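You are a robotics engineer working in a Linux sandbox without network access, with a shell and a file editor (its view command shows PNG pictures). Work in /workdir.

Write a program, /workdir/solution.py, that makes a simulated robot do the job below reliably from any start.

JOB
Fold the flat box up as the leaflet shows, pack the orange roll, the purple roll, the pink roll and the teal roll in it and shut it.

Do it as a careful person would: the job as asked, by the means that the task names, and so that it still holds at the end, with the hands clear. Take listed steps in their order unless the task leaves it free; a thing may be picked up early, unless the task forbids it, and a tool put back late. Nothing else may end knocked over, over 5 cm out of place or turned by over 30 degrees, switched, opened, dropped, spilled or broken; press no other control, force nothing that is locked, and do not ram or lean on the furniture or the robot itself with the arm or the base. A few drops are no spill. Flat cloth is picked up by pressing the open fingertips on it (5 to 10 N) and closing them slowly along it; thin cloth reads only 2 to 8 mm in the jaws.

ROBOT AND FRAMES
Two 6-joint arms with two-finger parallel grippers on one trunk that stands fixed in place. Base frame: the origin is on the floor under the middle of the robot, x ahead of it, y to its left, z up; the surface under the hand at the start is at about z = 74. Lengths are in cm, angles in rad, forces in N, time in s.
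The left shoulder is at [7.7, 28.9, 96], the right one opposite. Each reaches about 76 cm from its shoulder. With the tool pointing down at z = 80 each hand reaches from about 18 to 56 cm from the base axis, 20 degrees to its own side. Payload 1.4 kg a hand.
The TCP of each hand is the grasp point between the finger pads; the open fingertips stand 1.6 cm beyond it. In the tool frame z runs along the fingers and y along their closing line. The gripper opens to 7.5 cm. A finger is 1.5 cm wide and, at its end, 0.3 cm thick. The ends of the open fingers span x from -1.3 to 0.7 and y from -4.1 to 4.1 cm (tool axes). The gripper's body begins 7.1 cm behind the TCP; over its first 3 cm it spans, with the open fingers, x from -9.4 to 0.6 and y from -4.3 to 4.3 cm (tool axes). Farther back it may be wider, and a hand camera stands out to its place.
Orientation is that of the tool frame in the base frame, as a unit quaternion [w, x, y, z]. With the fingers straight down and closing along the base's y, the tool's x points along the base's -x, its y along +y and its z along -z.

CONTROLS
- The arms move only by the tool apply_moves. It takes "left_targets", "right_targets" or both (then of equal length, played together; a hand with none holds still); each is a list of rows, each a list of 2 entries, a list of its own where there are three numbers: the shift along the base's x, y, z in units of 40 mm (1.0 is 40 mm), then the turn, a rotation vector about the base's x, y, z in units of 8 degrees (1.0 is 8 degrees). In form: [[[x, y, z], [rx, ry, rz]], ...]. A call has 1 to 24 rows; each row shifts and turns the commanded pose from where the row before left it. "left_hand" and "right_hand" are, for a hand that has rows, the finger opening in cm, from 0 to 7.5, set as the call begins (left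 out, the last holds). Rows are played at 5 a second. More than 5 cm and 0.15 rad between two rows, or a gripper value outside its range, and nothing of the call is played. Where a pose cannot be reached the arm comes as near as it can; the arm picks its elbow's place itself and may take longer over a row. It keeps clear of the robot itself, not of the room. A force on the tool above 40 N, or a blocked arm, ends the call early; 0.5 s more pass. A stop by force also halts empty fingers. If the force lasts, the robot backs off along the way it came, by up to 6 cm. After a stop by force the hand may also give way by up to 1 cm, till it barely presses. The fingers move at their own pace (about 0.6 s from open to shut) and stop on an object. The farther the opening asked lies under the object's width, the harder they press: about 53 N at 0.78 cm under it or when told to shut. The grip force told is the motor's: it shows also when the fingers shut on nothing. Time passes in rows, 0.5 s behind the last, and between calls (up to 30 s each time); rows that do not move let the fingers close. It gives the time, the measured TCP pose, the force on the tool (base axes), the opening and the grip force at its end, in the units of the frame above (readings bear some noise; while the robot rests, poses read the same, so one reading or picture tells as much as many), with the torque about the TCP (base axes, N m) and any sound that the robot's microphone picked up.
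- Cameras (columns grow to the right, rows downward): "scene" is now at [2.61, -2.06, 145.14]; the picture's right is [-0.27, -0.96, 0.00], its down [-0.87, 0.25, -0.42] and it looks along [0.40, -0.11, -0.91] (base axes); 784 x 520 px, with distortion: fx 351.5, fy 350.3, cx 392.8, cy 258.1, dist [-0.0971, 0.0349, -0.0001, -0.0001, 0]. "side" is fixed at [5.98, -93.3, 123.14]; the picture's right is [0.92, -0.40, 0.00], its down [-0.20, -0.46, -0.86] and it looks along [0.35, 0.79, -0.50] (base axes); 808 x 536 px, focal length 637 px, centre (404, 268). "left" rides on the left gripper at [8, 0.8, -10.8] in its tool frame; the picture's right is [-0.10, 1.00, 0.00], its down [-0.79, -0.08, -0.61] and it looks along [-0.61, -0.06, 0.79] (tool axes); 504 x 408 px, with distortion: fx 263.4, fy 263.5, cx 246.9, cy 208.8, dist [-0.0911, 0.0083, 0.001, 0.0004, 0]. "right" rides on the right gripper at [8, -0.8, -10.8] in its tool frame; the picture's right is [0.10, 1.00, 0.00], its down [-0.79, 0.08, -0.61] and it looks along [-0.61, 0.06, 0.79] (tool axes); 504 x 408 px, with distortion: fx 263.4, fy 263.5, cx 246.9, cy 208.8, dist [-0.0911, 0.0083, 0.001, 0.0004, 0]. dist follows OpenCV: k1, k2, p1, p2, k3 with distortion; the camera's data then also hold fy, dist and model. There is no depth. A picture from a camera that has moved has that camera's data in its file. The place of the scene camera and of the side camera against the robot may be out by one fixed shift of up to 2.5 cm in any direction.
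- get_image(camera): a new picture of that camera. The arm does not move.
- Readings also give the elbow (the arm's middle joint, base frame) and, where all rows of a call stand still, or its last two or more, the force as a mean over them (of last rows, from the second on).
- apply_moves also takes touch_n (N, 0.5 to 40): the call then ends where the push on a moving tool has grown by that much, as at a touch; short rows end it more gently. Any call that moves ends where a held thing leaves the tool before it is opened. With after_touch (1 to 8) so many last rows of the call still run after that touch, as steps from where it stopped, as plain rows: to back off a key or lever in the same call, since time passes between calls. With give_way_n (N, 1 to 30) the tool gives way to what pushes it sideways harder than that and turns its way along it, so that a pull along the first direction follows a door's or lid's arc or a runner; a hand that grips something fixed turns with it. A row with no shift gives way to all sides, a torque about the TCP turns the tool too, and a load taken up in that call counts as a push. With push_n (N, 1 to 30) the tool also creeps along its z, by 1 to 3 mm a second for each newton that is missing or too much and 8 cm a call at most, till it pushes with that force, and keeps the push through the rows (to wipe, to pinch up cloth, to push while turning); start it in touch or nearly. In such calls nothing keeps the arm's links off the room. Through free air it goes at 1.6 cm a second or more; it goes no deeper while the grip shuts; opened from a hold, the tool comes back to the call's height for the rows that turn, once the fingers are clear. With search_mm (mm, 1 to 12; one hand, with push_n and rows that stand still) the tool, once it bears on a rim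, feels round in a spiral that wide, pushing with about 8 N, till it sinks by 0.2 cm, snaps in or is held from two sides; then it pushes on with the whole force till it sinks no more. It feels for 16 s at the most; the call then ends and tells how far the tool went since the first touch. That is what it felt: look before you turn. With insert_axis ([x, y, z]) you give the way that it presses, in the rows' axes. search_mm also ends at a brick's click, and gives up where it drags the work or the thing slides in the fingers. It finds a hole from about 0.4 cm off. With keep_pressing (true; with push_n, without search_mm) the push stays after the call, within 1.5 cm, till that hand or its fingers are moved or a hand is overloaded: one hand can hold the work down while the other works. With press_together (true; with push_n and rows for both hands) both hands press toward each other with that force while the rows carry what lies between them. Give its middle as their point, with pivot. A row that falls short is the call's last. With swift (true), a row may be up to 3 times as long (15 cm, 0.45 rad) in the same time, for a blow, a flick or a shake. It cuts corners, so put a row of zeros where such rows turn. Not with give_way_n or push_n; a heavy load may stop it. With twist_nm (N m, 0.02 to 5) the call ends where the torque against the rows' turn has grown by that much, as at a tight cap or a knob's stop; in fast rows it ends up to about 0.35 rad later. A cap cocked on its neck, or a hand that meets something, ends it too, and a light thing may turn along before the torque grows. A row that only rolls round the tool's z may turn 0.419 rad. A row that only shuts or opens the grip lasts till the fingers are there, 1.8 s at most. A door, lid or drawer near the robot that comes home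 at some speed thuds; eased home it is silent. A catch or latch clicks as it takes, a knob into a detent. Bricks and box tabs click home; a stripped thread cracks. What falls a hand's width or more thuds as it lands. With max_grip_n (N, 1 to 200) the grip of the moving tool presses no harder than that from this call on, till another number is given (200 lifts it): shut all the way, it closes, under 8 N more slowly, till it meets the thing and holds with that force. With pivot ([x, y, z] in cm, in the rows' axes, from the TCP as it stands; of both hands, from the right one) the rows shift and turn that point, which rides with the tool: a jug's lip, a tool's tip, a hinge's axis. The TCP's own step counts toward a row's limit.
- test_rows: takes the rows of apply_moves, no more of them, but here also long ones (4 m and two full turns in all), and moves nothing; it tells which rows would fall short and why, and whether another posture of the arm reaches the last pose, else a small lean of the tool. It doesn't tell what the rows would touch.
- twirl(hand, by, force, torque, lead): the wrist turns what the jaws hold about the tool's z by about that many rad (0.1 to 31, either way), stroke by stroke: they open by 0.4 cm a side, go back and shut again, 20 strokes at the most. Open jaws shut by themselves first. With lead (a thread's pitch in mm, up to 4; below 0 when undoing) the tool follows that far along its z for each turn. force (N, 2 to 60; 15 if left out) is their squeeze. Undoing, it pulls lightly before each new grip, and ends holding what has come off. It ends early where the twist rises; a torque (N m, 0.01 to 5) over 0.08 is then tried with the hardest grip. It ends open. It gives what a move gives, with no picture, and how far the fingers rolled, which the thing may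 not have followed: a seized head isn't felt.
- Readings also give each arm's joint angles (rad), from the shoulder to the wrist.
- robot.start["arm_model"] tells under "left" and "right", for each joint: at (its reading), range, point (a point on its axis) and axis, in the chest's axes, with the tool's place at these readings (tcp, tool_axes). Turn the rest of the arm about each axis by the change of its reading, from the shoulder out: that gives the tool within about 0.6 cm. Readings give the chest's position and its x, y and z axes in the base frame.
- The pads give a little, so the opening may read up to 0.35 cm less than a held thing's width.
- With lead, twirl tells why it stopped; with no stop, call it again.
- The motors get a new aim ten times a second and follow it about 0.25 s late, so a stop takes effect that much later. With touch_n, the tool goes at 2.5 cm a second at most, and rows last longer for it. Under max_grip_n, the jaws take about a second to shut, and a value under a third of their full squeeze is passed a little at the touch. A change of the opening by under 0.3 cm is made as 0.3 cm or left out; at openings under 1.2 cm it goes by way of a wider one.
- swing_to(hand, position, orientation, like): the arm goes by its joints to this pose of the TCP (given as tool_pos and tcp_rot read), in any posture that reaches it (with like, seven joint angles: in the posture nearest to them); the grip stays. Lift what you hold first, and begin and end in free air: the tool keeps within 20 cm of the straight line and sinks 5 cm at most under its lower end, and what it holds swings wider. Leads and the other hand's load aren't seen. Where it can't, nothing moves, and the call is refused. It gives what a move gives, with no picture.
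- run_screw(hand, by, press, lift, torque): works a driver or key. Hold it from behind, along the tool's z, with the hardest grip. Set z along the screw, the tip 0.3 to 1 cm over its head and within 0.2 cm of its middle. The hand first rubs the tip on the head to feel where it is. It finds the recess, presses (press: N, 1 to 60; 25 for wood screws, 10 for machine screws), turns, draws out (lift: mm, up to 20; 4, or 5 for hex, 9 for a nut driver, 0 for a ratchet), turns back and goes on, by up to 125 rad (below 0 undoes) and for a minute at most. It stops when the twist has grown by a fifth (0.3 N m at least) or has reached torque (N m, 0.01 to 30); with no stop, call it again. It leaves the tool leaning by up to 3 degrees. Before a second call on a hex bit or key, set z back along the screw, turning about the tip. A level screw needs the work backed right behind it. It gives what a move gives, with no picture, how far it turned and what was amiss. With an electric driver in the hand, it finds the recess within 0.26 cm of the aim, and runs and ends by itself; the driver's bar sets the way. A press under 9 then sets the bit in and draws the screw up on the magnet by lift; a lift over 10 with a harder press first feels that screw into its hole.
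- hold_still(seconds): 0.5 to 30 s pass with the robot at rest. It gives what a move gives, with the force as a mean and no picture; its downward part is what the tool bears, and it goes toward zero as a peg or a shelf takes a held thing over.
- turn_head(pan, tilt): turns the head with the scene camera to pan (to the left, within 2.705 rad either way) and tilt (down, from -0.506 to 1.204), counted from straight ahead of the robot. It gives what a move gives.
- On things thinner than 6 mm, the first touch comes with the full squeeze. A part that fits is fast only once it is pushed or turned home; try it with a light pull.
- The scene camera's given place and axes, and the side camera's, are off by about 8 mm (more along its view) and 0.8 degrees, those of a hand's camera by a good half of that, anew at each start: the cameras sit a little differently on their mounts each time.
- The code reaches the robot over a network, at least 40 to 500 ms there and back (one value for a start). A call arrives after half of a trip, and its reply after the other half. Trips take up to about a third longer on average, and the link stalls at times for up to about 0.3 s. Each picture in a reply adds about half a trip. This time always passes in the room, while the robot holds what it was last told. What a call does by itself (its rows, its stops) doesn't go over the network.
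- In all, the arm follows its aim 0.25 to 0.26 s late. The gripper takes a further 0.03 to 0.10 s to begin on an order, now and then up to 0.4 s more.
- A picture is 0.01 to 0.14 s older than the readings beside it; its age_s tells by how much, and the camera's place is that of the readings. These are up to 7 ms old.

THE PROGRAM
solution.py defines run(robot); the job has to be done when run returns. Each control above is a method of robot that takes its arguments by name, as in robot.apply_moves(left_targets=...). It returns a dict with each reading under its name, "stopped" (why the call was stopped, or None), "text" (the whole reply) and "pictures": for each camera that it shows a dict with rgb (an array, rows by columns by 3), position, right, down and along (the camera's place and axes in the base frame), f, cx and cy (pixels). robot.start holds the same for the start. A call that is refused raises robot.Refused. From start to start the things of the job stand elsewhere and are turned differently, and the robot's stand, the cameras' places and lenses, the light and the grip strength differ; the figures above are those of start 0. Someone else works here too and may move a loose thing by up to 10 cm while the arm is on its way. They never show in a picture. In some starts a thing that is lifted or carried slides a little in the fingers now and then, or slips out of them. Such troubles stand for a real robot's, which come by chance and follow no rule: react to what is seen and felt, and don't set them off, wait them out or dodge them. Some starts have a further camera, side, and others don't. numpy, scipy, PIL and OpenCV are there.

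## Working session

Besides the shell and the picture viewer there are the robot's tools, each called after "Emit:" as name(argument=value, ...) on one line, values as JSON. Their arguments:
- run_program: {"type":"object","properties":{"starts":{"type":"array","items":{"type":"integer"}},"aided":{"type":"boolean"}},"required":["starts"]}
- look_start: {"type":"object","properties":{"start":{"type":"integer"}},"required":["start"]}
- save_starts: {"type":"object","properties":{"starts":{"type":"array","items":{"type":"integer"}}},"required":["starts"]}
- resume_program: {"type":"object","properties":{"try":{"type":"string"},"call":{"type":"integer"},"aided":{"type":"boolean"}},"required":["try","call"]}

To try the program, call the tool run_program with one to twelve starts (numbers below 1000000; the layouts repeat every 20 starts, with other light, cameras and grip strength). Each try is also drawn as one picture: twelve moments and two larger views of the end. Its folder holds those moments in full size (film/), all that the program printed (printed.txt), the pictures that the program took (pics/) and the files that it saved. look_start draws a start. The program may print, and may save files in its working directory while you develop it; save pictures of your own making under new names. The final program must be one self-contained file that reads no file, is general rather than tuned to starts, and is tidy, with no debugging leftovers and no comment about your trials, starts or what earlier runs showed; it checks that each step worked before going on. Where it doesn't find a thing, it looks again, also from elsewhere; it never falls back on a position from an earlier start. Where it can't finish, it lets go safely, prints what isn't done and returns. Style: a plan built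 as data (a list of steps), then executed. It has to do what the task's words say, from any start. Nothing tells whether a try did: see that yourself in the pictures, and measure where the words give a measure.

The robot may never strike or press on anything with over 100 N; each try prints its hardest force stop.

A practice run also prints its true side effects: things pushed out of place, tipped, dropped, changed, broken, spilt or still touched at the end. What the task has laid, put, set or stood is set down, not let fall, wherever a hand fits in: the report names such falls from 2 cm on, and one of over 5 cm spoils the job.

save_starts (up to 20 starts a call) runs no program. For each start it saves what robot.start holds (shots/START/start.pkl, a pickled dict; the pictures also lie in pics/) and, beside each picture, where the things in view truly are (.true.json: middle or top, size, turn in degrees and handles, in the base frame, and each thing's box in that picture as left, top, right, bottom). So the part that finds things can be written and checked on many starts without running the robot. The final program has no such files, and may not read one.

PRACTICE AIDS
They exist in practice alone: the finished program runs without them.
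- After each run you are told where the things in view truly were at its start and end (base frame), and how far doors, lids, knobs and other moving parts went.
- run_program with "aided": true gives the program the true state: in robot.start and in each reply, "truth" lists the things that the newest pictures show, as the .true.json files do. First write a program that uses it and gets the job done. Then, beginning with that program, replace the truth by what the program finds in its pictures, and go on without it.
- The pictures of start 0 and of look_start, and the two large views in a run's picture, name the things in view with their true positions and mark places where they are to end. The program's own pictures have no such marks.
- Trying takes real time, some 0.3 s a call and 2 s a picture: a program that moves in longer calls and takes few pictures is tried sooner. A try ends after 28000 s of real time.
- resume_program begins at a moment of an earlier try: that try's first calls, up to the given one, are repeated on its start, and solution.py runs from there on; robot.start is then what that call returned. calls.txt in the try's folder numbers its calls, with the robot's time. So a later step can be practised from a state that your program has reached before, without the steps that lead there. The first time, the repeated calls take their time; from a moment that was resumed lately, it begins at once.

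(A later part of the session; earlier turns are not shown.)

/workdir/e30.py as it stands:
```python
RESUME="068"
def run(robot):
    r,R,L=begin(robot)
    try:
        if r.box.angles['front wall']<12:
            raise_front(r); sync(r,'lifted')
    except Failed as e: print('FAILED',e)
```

```bash
cd /workdir && wc -l src/*.py devbot.py common.py e30.py && cat mk.sh l.sh
```

```text
  274 src/a_geom.py
  196 src/b_vision.py
  340 src/c_robot.py
   36 src/d_fold.py
  278 src/e_roll.py
  118 src/f_twist.py
  120 src/g_front.py
   90 devbot.py
   41 common.py
    7 e30.py
 1500 total
#!/bin/bash
cd /workdir; cat src/[a-y]_*.py devbot.py common.py $1 > solution.py; python3 -m py_compile solution.py
#!/bin/bash
# print the newest run's call log: l.sh [from call] [to call] [run]
d=$(ls -d runs/${3:-*}* | tail -1); awk -v a=${1:-0} -v b=${2:-99999} '$1=="#"{if(n>=a-1&&n<=b)print;next}{n=$1} n>=a&&n<=b' $d/log.txt | cut -c1-${W:-190}
```

```bash
cd /workdir && cat src/a_geom.py src/b_vision.py
```

```text
import copy

import cv2
import numpy as np
from scipy.spatial.transform import Rotation

# ---------------------------------------------------------------- geometry
# Lengths are in cm. Hinge angles and leans are in degrees, joint angles in radians.

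TABLE = 74.0
X, Y, UP = np.eye(3)
HANDS = ("left", "right")


class Failed(Exception):
    """A step did not work."""


def vec(*values):
    return np.array(values, float)


def unit(v):
    return v / (np.linalg.norm(v, axis=-1, keepdims=True) + 1e-12)


def sin(degrees):
    return np.sin(np.radians(degrees))


def cos(degrees):
    return np.cos(np.radians(degrees))


def turn(axis, degrees):
    return cv2.Rodrigues(np.asarray(axis, float) * np.radians(degrees))[0]


def rotation_vector(R):
    return Rotation.from_matrix(R).as_rotvec()


def about(k, radians):
    """Rotations about base axis k, for an array of angles."""
    i, j = (k + 1) % 3, (k + 2) % 3
    R = np.zeros(np.shape(radians) + (3, 3))
    R[..., k, k] = 1
    R[..., i, i] = R[..., j, j] = np.cos(radians)
    R[..., j, i] = np.sin(radians)
    R[..., i, j] = -R[..., j, i]
    return R


def between(a, b, t):
    """The pose a share t of the way from pose a to pose b."""
    return a[0] + (b[0] - a[0]) * t, cv2.Rodrigues(rotation_vector(b[1] @ a[1].T) * t)[0] @ a[1]


# ---------------------------------------------------------------- the arms' shape

SHOULDER, UPPER_ARM, FOREARM, WRIST = vec(2, 0, 0), vec(0, 0, 26.4), vec(24.5, 0, 6), vec(7.4, 0, 0)
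WRIST_TO_TCP = vec(4.4, 0, 16.63)
TOOL_AT_ZERO = np.array([[0, 0, 1.0], [0, 1, 0], [-1, 0, 0]])
LOWEST = vec(-2.58, -1.536, -1.536, -1.536, -1.536, -2.059)
HIGHEST = vec(2.58, 2.059, 1.483, 1.536, 1.536, 2.059)
TIP = 1.8
WIDE = 7.4

# Balls (x, y, z, radius; tool axes) that cover a finger, counted from its pad, and the rest of the hand.
FINGER_BALLS = np.array([(x, y, z, r) for xs, y, z, r in (
    ((0,), .2, 1.0, .8), ((-.3, -1.6), .3, -.3, 1.0), ((-.4, -2.1, -3.5), .5, -2.0, 1.25),
    ((-.6, -3, -5.2), .9, -3.9, 1.5), ((-.7, -3.2, -5.7, -8), 1.2, -5.9, 1.7)) for x in xs])
HAND_BALLS = np.array([(x, y, -8.3, 2.4) for x in (-1.4, -4.4, -7.4) for y in (-2.4, 2.4)]
                      + [(-4.4, 0, z, 3.3) for z in (-10.5, -13.5, -16.5)]
                      + [(1, 0, -12.3, 1.5), (3.5, 0, -12.3, 1.5), (6, 0, -12.3, 1.5), (8.6, 0, -12.1, 2.4)])
LINK_RADII = vec(4.2, 4.2, 4.2, 4.2, 4.2, 4.2, 4.2, 4.2, 4.6, 5.4, 4.4)
UPPER_BALLS = slice(2 * len(FINGER_BALLS), 2 * len(FINGER_BALLS) + 4)


class Linkage:
    """Kinematics of one arm. Joints are counted from the pose with the upper arm up and the hand ahead."""

    def __init__(self, base):
        self.base = base

    def frames(self, q):
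        """Joint places, joint axes and the tool's pose."""
        yaw = about(2, q[..., 0])
        upper, fore, pitch = (yaw @ about(1, q[..., 1:n].sum(-1)) for n in (2, 3, 4))
        R = pitch @ about(2, q[..., 4]) @ about(0, q[..., 5]) @ TOOL_AT_ZERO
        shoulder = self.base + yaw @ SHOULDER
        elbow = shoulder + upper @ UPPER_ARM
        bend = elbow + fore @ FOREARM
        wrist = bend + pitch @ WRIST
        places = np.stack([self.base + 0 * wrist, shoulder, elbow, bend, wrist, wrist], -2)
        axes = np.stack([yaw[..., 2], yaw[..., 1], yaw[..., 1], yaw[..., 1], pitch[..., 2], R[..., 2]], -2)
        return places, axes, wrist + R @ WRIST_TO_TCP, R

    def pose(self, q):
        return self.frames(q)[2:]

    def jacobian(self, q, point=None):
        places, axes, p, _ = self.frames(q)
        return np.vstack([np.cross(axes, (p if point is None else point) - places).T, axes.T])

    def joints(self, p, R):
        """The joints for a pose; NaN beyond the arm's length."""
        w = p - R @ WRIST_TO_TCP - self.base
        yaw = np.arctan2(w[..., 1], w[..., 0])
        M = about(2, -yaw) @ R @ TOOL_AT_ZERO.T
        pitch = np.arctan2(-M[..., 2, 0], M[..., 0, 0])
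        out = np.hypot(w[..., 0], w[..., 1]) - SHOULDER[0] - WRIST[0] * np.cos(pitch)
        up = w[..., 2] + WRIST[0] * np.sin(pitch)
        a, b = UPPER_ARM[2], np.linalg.norm(FOREARM)
        c = (out ** 2 + up ** 2 - a * a - b * b) / (2 * a * b)
        bend = np.arccos(np.where(np.abs(c) < 1, c, np.nan))
        shoulder = np.arctan2(out, up) - np.arctan2(b * np.sin(bend), a + b * np.cos(bend))
        elbow = bend - np.arctan2(FOREARM[0], FOREARM[2])
        return np.stack([yaw, shoulder, elbow, pitch - shoulder - elbow,
                         np.arcsin(np.clip(M[..., 1, 0], -1, 1)), np.arctan2(-M[..., 1, 2], M[..., 1, 1])], -1)

    def balls(self, q, opening):
        """Centres and radii of balls that cover the arm: the fingers first, the camera last."""
        places, axes, p, R = self.frames(q)
        shoulder, elbow, bend, wrist = (places[..., k, :] for k in (1, 2, 3, 4))
        crook = elbow + about(2, q[..., 0]) @ about(1, q[..., 1] + q[..., 2]) @ vec(3, 0, 5.5)
        links = [shoulder + (elbow - shoulder) * t for t in (0, .25, .5, .75, 1)]
        links += [crook + (bend - crook) * t for t in (0, .25, .5, .75, 1)] + [wrist + 6.8 * axes[..., 4, :]]
        finger = FINGER_BALLS + [0, opening / 2, 0, 0]
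        hand = np.vstack([finger, finger * [1, -1, 1, 1], HAND_BALLS])
        on_hand = p[..., None, :] + hand[:, :3] @ np.swapaxes(R, -1, -2)
        n = 2 * len(finger)
        centres = np.concatenate([on_hand[..., :n, :], np.stack(links, -2), on_hand[..., n:, :]], -2)
        return centres, np.r_[hand[:n, 3], LINK_RADII, hand[n:, 3]]


# ---------------------------------------------------------------- the box's shape
# Box axes: the origin is in the middle of the base, on the table; y points to the front wall,
# x to the side that is called far.

HALF = 0.15


def mirrored(outline):
    return [(-x, y) for x, y in outline[::-1]]


SIDE = [(8.15, -8.3), (12.07, -8.3), (12.07, 8.3), (8.15, 8.3)]
FRONT_EAR = [(8.38, 8.3), (11.9, 8.3), (11.9, 11.45), (10.95, 13.3), (8.38, 13.3)]
BACK_EAR = [(8.38, -12.9), (10.95, -12.9), (11.9, -11.1), (11.9, -8.3), (8.38, -8.3)]
WING = [(7.7, -28.25), (10.8, -27.05), (10.8, -16.5), (10.3, -15.4), (9.4, -14.3), (8.5, -13.6), (7.7, -13.25)]
SLOTS = [[(x, 7.85), (x + 3.6, 7.85), (x + 3.6, 8.2), (x, 8.2)] for x in (-6.3, 2.7)]

# Each panel on the flat blank: its parent, the middle of its crease, the way it points from there,
# its outline (counter-clockwise) and which sides of that outline are cut edges.
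PANELS = {
    "base": (None, None, None, [(-8.15, -8.66), (8.15, -8.66), (8.15, 8.67), (-8.15, 8.67)], ()),
    "far side": ("base", (8.15, 0), X, SIDE, (1,)),
    "near side": ("base", (-8.15, 0), -X, mirrored(SIDE), (1,)),
    "far front ear": ("far side", (10.15, 8.3), Y, FRONT_EAR, (1, 2, 3, 4)),
    "near front ear": ("near side", (-10.15, 8.3), Y, mirrored(FRONT_EAR), (0, 1, 2, 4)),
    "far back ear": ("far side", (10.15, -8.3), -Y, BACK_EAR, (0, 1, 2, 4)),
    "near back ear": ("near side", (-10.15, -8.3), -Y, mirrored(BACK_EAR), (1, 2, 3, 4)),
    "front wall": ("base", (0, 8.67), Y, [(-8.2, 8.67), (8.2, 8.67), (8.2, 12.56), (-8.2, 12.56)], (1, 3)),
    "wall top": ("front wall", (0, 12.56), Y, [(-7.85, 12.56), (7.85, 12.56), (7.85, 13.24), (-7.85, 13.24)], (1, 3)),
    "inner wall": ("wall top", (0, 13.24), Y, [(-7.85, 13.24), (7.85, 13.24), (7.55, 16.95), (-7.55, 16.95)], (1, 2, 3)),
    "back wall": ("base", (0, -8.66), -Y, [(-8.15, -12.58), (8.15, -12.58), (8.15, -8.66), (-8.15, -8.66)], (1, 3)),
    "lid": ("back wall", (0, -12.58), -Y, [(-7.7, -28.85), (7.7, -28.85), (7.7, -12.58), (-7.7, -12.58)], ()),
    "far wing": ("lid", (7.7, -21.5), X, WING, (0, 1, 2, 3, 4, 5)),
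    "near wing": ("lid", (-7.7, -21.5), -X, mirrored(WING), (0, 1, 2, 3, 4, 5)),
    "flap": ("lid", (0, -28.85), -Y, [(-6.05, -31.95), (6.05, -31.95), (7.2, -28.85), (-7.2, -28.85)], (0, 1, 3)),
}
NAMES = list(PANELS)


def family(name):
    """A panel and all that hang on it."""
    return [name] + [n for child in NAMES if PANELS[child][0] == name for n in family(child)]


def panel_planes():
    """Each panel as the planes (normal, offset) round it, its two faces first, and which of them are cut."""
    planes, cut = np.zeros((len(NAMES), 9, 4)), np.zeros((len(NAMES), 9), bool)
    planes[:] = (0, 0, 1, HALF)
    planes[:, 1] = (0, 0, -1, HALF)
    for k, name in enumerate(NAMES):
        outline = np.array(PANELS[name][3])
        along = unit(np.roll(outline, -1, 0) - outline)
        normal = np.c_[along[:, 1], -along[:, 0]]
        planes[k, 2:2 + len(outline)] = np.c_[normal, np.zeros(len(outline)), (normal * outline).sum(1)]
        cut[k, [2 + i for i in PANELS[name][4]]] = True
    return planes, cut


def edge_points(step=0.4):
    """Points on both rims of all edges but the tabs', with their tangents and their panels' numbers."""
    edges = [(k, PANELS[n][3], i) for k, n in enumerate(NAMES) for i in range(len(PANELS[n][3]))]
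    edges += [(0, slot[::-1], i) for slot in SLOTS for i in (0, 2)]
    points, tangents, owners = [], [], []
    for k, outline, i in edges:
        a, b = vec(*outline[i], 0), vec(*outline[(i + 1) % len(outline)], 0)
        length = np.linalg.norm(b - a)
        count = max(1, int((length - .4) / step))
        for t in (np.arange(count) + .5) / count * (length - .4) + .2:
            point = a + unit(b - a) * t
            for z in () if point[1] > 16.9 and 2.6 < abs(point[0]) < 6.4 else (HALF, -HALF):
                points.append(point + UP * z)
                tangents.append(unit(b - a))
                owners.append(k)
    return np.array(points), np.array(tangents), np.array(owners)


PLANES, CUT = panel_planes()
EDGE_POINTS, EDGE_TANGENTS, EDGE_OWNERS = edge_points()


class Box:
    """Where the box lies (x, y, heading) and how far each crease is folded."""

    def __init__(self, place, angles=None):
        self.place = np.array(place, float)
        self.angles = dict(angles or {name: 0.0 for name in NAMES[1:]})
        self.R = turn(UP, self.place[2])
        self.origin = vec(*self.place[:2], TABLE)
        frames = {"base": (self.R, self.origin + UP * HALF)}
        for name in NAMES[1:]:
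            parent, crease, way = PANELS[name][:3]
            R, shift = frames[parent]
            Q, crease = turn(np.cross(way, UP), self.angles[name]), vec(*crease, 0)
            frames[name] = R @ Q, shift + R @ (crease - Q @ crease)
        self.turns, self.shifts = (np.array([frames[n][i] for n in NAMES]) for i in (0, 1))

    def folded(self, changes):
        return Box(self.place, {**self.angles, **changes})

    def at(self, point):
        """A point in box axes, in the base frame."""
        return self.origin + np.asarray(point, float) @ self.R.T

    def on(self, name, point):
        """A point of a panel, given as on the flat blank, in the base frame."""
        k = NAMES.index(name)
        return self.shifts[k] + np.asarray(point, float) @ self.turns[k].T

    def crease(self, name):
        """The middle and the axis of a panel's crease."""
        _, middle, way = PANELS[name][:3]
        return self.on(name, vec(*middle, 0)), self.turns[NAMES.index(name)] @ np.cross(way, UP)

    def planes(self):
        normals = PLANES[..., :3] @ self.turns.transpose(0, 2, 1)
        return normals, PLANES[..., 3] + (normals * self.shifts[:, None]).sum(-1)

    def distances(self, points):
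        """About how far points are from each panel."""
        normals, offsets = self.planes()
        out = (points @ normals.reshape(-1, 3).T).reshape(points.shape[:-1] + offsets.shape) - offsets
        return np.hypot(np.maximum(out[..., :2].max(-1), 0), np.maximum(out[..., 2:].max(-1), 0))

    def cast(self, eye, rays):
        """What rays meet (0 nothing, 1 a cut edge, 2 a face of the card) and how far away."""
        normals, offsets = self.planes()
        slope = (rays @ normals.reshape(-1, 3).T).reshape((-1,) + offsets.shape) + 1e-12
        t = (offsets - normals @ eye) / slope
        entry = np.where(slope < 0, t, -np.inf)
        depth = entry.max(-1)
        depth[(depth > np.where(slope > 0, t, np.inf).min(-1)) | (depth < 0)] = np.inf
        rows, first = np.arange(len(rays)), depth.argmin(1)
        depth, plane = depth[rows, first], entry[rows, first].argmax(1)
        kind = np.where(np.isinf(depth), 0, np.where(CUT[first, plane], 1, 2))
        spot = (eye + rays * np.where(kind > 0, depth, 0)[:, None] - self.origin) @ self.R
        for slot in SLOTS:
            kind[(first == 0) & ((spot[:, :2] > slot[0]) & (spot[:, :2] < slot[2])).all(1)] = 1
        return kind, depth


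# ---------------------------------------------------------------- pictures

def sample(image, pixels):
    """The image's values at pixels, which have two leading axes."""
    pixels = np.asarray(pixels, np.float32)
    return cv2.remap(image, pixels[..., 0], pixels[..., 1], cv2.INTER_LINEAR, borderMode=cv2.BORDER_REPLICATE)


class View:
    """A picture with its camera. Balls stand for the arms in it."""

    def __init__(self, picture):
        self.rgb = np.asarray(picture["rgb"])
        self.eye = np.array(picture["position"], float)
        self.R = Rotation.from_matrix(np.array([picture[k] for k in ("right", "down", "along")]).T).as_matrix()
        self.focal = vec(picture["f"], picture.get("fy", picture["f"]))
        self.centre = vec(picture["cx"], picture["cy"])
        self.lens = np.array(picture.get("dist", [0] * 5), float)
        self.size = np.array(self.rgb.shape[1::-1])
        self.balls = np.zeros((0, 3)), np.zeros(0)
        smooth = cv2.GaussianBlur(self.rgb.astype(np.float32), (0, 0), .7)
        self.brown, self.light = smooth[..., 0] - smooth[..., 2], smooth.mean(-1)

    def shift(self, change):
        self.eye = self.eye + change[:3]
        self.R = cv2.Rodrigues(np.array(change[3:6]))[0] @ self.R

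    def project(self, points):
        q = (points - self.eye) @ self.R
        u = q[..., :2] / np.maximum(q[..., 2:], 1e-3)
        u = u * np.minimum(1, 1.7 / (np.linalg.norm(u, axis=-1, keepdims=True) + 1e-9))
        r = (u * u).sum(-1, keepdims=True)
        k1, k2, p1, p2, k3 = self.lens
        tilt = vec(p2, p1)
        return (u * (1 + r * (k1 + r * (k2 + r * k3)) + 2 * (u @ tilt)[..., None]) + r * tilt) * self.focal + self.centre

    def on_plane(self, pixels, z):
        K = np.array([[self.focal[0], 0, self.centre[0]], [0, self.focal[1], self.centre[1]], [0, 0, 1]])
        u = cv2.undistortPointsIter(np.array(pixels, float).reshape(-1, 1, 2), K, self.lens, None, None, (3, 30, 1e-7))
        rays = np.c_[u[:, 0], np.ones(len(u))] @ self.R.T
        return self.eye + rays * ((z - self.eye[2]) / rays[:, 2:])

    def sees(self, points, border=5):
        """Whether points are in the picture and not behind an arm."""
        pixels = self.project(points)
        rays, centres = unit(points - self.eye), self.balls[0] - self.eye
        along = rays @ centres.T
        hidden = ((centres ** 2).sum(1) - along ** 2 < self.balls[1] ** 2) & (along > 0)
        hidden &= along - self.balls[1] < np.linalg.norm(points - self.eye, axis=1)[:, None]
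        return (pixels > border).all(1) & (pixels < self.size - border - 1).all(1) & ~hidden.any(1)


# The outline of a finger as its camera sees it: x, distance beyond the pad, z (tool axes).
FINGER_BACK = np.array([(.55, .07, 1.56), (.55, .28, 1.56), (.55, .75, -1.1), (.55, 2.34, -4.9)])
FINGER_PAD = np.array([(.3, .07, 1.8), (-.7, .07, 1.73), (-1.4, .07, 1.07), (-4.2, .07, -3.07)])


def mount_shift(view, pose, opening):
    """How far a hand camera sits off its told place (tool axes), found from the fingers' outline."""
    points, tangents = [], []
    for side in (-1, 1):
        for line, way in ((FINGER_BACK, 1), (FINGER_PAD, -1)):
            line = (line + [0, opening / 2, 0]) * [1, side, 1]
            for a, b in zip(line, line[1:]):
                count = int(np.clip(np.linalg.norm(b - a) * 6, 2, 14))
                points += [a + (b - a) * (i + .5) / count for i in range(count)]
                tangents += [unit(b - a) * way * side] * count
    p, R = pose
    points, tangents = np.array(points) @ R.T + p, np.array(tangents) @ R.T
    normals = unit(view.project(points + .05 * tangents) - view.project(points))[:, ::-1] * [1, -1]
    light = np.log(view.light + 40)
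    best = np.zeros(3)
    for step, count, width in ((.17, 10, 3), (.05, 4, 1.5), (.02, 3, 1.2)):
        shifts = best + np.stack(np.meshgrid(*[np.arange(-count, count + 1) * step] * 3), -1).reshape(-1, 3)
        pixels = view.project(points - (shifts @ R.T)[:, None])
        rise = sample(light, pixels + normals * width) - sample(light, pixels - normals * width)
        best = shifts[np.clip(rise, -.2, .4).mean(1).argmax()]
    steps = np.arange(-3, 3.1, .25)
    for _ in range(2):
        pixels = view.project(points - R @ best)
        rise = np.maximum(np.diff(sample(view.light, pixels[:, None] + normals[:, None] * steps[:, None])), 1e-3) ** 2
        offsets = (rise * (steps[1:] - .125)).sum(1) / rise.sum(1)
        J = ((view.project(points - R @ best - .01 * R.T[:, None]) - pixels) * normals).sum(-1).T / .01
        weight = 1 / (1 + (offsets / .7) ** 2)
        best = best + np.linalg.solve((J.T * weight) @ J, (J.T * weight) @ offsets)
    return best


def card_edges(view, box, names=NAMES):
    """Points where the card's brown should end in the picture, the pixel ways out of it, and their panels."""
    pick = np.isin(EDGE_OWNERS, [NAMES.index(n) for n in names])
    owners = EDGE_OWNERS[pick]
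    points = np.einsum("nij,nj->ni", box.turns[owners], EDGE_POINTS[pick]) + box.shifts[owners]
    tangents = np.einsum("nij,nj->ni", box.turns[owners], EDGE_TANGENTS[pick])
    seen = view.sees(points)
    points, tangents, owners = points[seen], tangents[seen], owners[seen]
    depth = np.linalg.norm(points - view.eye, axis=1)
    across = unit(np.cross(tangents, points - view.eye)) * (depth / view.focal[0])[:, None]
    kinds, depths = box.cast(view.eye, unit(np.concatenate([points + k * across for k in (-1.6, -.3, .3, 1.6)]) - view.eye))
    face, depths = (kinds == 2).reshape(4, -1), depths.reshape(4, -1)
    good = (face[0] == face[1]) & (face[2] == face[3]) & (face[1] != face[2]) & (depths[1:3].min(0) > depth - .5)
    across *= np.where(face[0], 1, -1)[:, None]
    along = unit(view.project(points + .05 * tangents) - view.project(points))
    normals = along[:, ::-1] * [1, -1]
    normals *= np.sign(((view.project(points + across) - view.project(points)) * normals).sum(1))[:, None]
    return points[good], normals[good], owners[good]


def brown_drop(view, pixels, normals, width=1.5):
    """How sharply the brown ends at pixels; about 0.3 at a clear edge."""
    inside, outside = pixels - normals * width, pixels + normals * width
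    return (sample(view.brown, inside) - sample(view.brown, outside)) / (sample(view.light, inside) + 15)


def edge_offsets(view, points, normals, reach):
    """How many pixels from each point the brown really ends, and whether it does."""
    steps = np.arange(-reach, reach + .1, .5)
    pixels = view.project(points)[:, None] + normals[:, None] * steps[:, None]
    drop = brown_drop(view, pixels, normals[:, None])
    best = (np.minimum(drop, .25) + .2 * drop - .08 * (steps / reach) ** 2).argmax(1)
    weight = np.exp(-.5 * ((steps - steps[best, None]) / 1.2) ** 2) * np.maximum(drop, 1e-3) ** 3
    return (weight * steps).sum(1) / weight.sum(1), drop[np.arange(len(best)), best] > .07


def edge_score(view, box, names, slack=1.5):
    """Evidence for these panels' being as the box has them: edges found count for it, missing ones against."""
    points, normals, _ = card_edges(view, box, names)
    if not len(points):
        return 0.0
    pixels = view.project(points)[:, None] + normals[:, None] * vec(-slack, 0, slack)[:, None]
    drop = (brown_drop(view, pixels, normals[:, None]) * [.8, 1, .8]).max(1)
    return float((np.clip(drop, 0, .2) / .2 - .3).sum())


class Fit:
    """A camera's pose against the box, and some creases, fitted to the card's edges.

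    prior is the covariance of the camera's shift and turn; creases gives each free crease's spread.
    """

    def __init__(self, view, box, prior, creases, reaches, start=np.zeros(6), names=NAMES):
        self.view = view = copy.copy(view)
        view.shift(start)
        known = np.diag(np.r_[np.zeros(6), [1 / spread ** 2 for spread in creases.values()]])
        known[:6, :6] = np.linalg.inv(prior)
        total, information, self.agree, self.count = np.r_[start, np.zeros(len(creases))], known, 0, 0
        for reach in reaches:
            points, normals, owners = card_edges(view, box, names)
            if len(points) < 8:
                break
            offsets, found = edge_offsets(view, points, normals, reach)
            motions = [-axis + 0 * points for axis in np.eye(3)] + [-np.cross(axis, points - view.eye) for axis in np.eye(3)]
            for name in creases:
                middle, axis = box.crease(name)
                moved = np.isin(owners, [NAMES.index(n) for n in family(name)])
                motions.append(np.cross(axis, points - middle) * moved[:, None] * np.radians(1))
            J = ((view.project(points + 1e-4 * np.array(motions)) - view.project(points)) * normals).sum(-1).T / 1e-4
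            change = np.zeros(len(total))
            for scale in np.geomspace(reach, max(.7, reach / 6), 6):
                weight = found / (1 + ((offsets - J @ change) / scale) ** 2) ** 2 / (2.5 * scale) ** 2
                information = (J.T * weight) @ J + known
                change = np.linalg.solve(information, (J.T * weight) @ offsets - known @ total)
            total += change
            view.shift(change)
            box = box.folded({n: box.angles[n] + d for n, d in zip(creases, change[6:])})
            self.agree, self.count = int((found & (np.abs(offsets - J @ change) < 1.5)).sum()), len(points)
        self.box, self.change, spread = box, total[:6], np.linalg.inv(information)
        self.spread, self.spreads = spread[:6, :6], dict(zip(creases, np.sqrt(np.diag(spread)[6:])))
        self.score = edge_score(view, box, NAMES, 1) - self.change @ known[:6, :6] @ self.change

    @property
    def good(self):
        return self.agree >= max(30, .5 * self.count)


def best_fit(view, box, prior, loose, ranges):
    """The best of several fits. loose gives the spread of creases that are about known, ranges the span of the rest."""
    pixels = view.focal[0] * np.sqrt(np.trace(prior[:3, :3]) / np.sum((view.eye - box.origin) ** 2) + np.trace(prior[3:, 3:]))
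    reaches = [r for r in (40, 30, 20, 14, 9) if r < 2 * pixels] + [6, 4, 3]
    unsure = {n for name in ranges for n in family(name)}
    starts = [np.zeros(6)]
    if pixels > 12:
        starts += list(np.random.default_rng(0).multivariate_normal(np.zeros(6), prior, 5 if pixels < 35 else 14))
    sure = [n for n in NAMES if n not in unsure]
    fits = [Fit(view, box, prior, loose, reaches, start, names) for start in starts for names in ([sure, NAMES] if ranges else [sure])]
    best = max(fits, key=lambda fit: fit.score)
    free = {**loose, **{name: 8.0 for name in ranges}}
    for name in list(ranges) * min(2, len(ranges)):
        seed, angles = best, np.arange(ranges[name][0], ranges[name][1] + 1, 2.0)
        scores = np.array([edge_score(seed.view, seed.box.folded({name: a}), family(name)) for a in angles])
        peaks = [i for i in np.argsort(-scores) if scores[i] >= scores[max(0, i - 3):i + 4].max()]
        fits = [Fit(view, seed.box.folded({name: angles[i]}), prior, free, (6, 4, 3), seed.change) for i in peaks[:4]]
        best = max(fits, key=lambda fit: fit.score)
    return best
```

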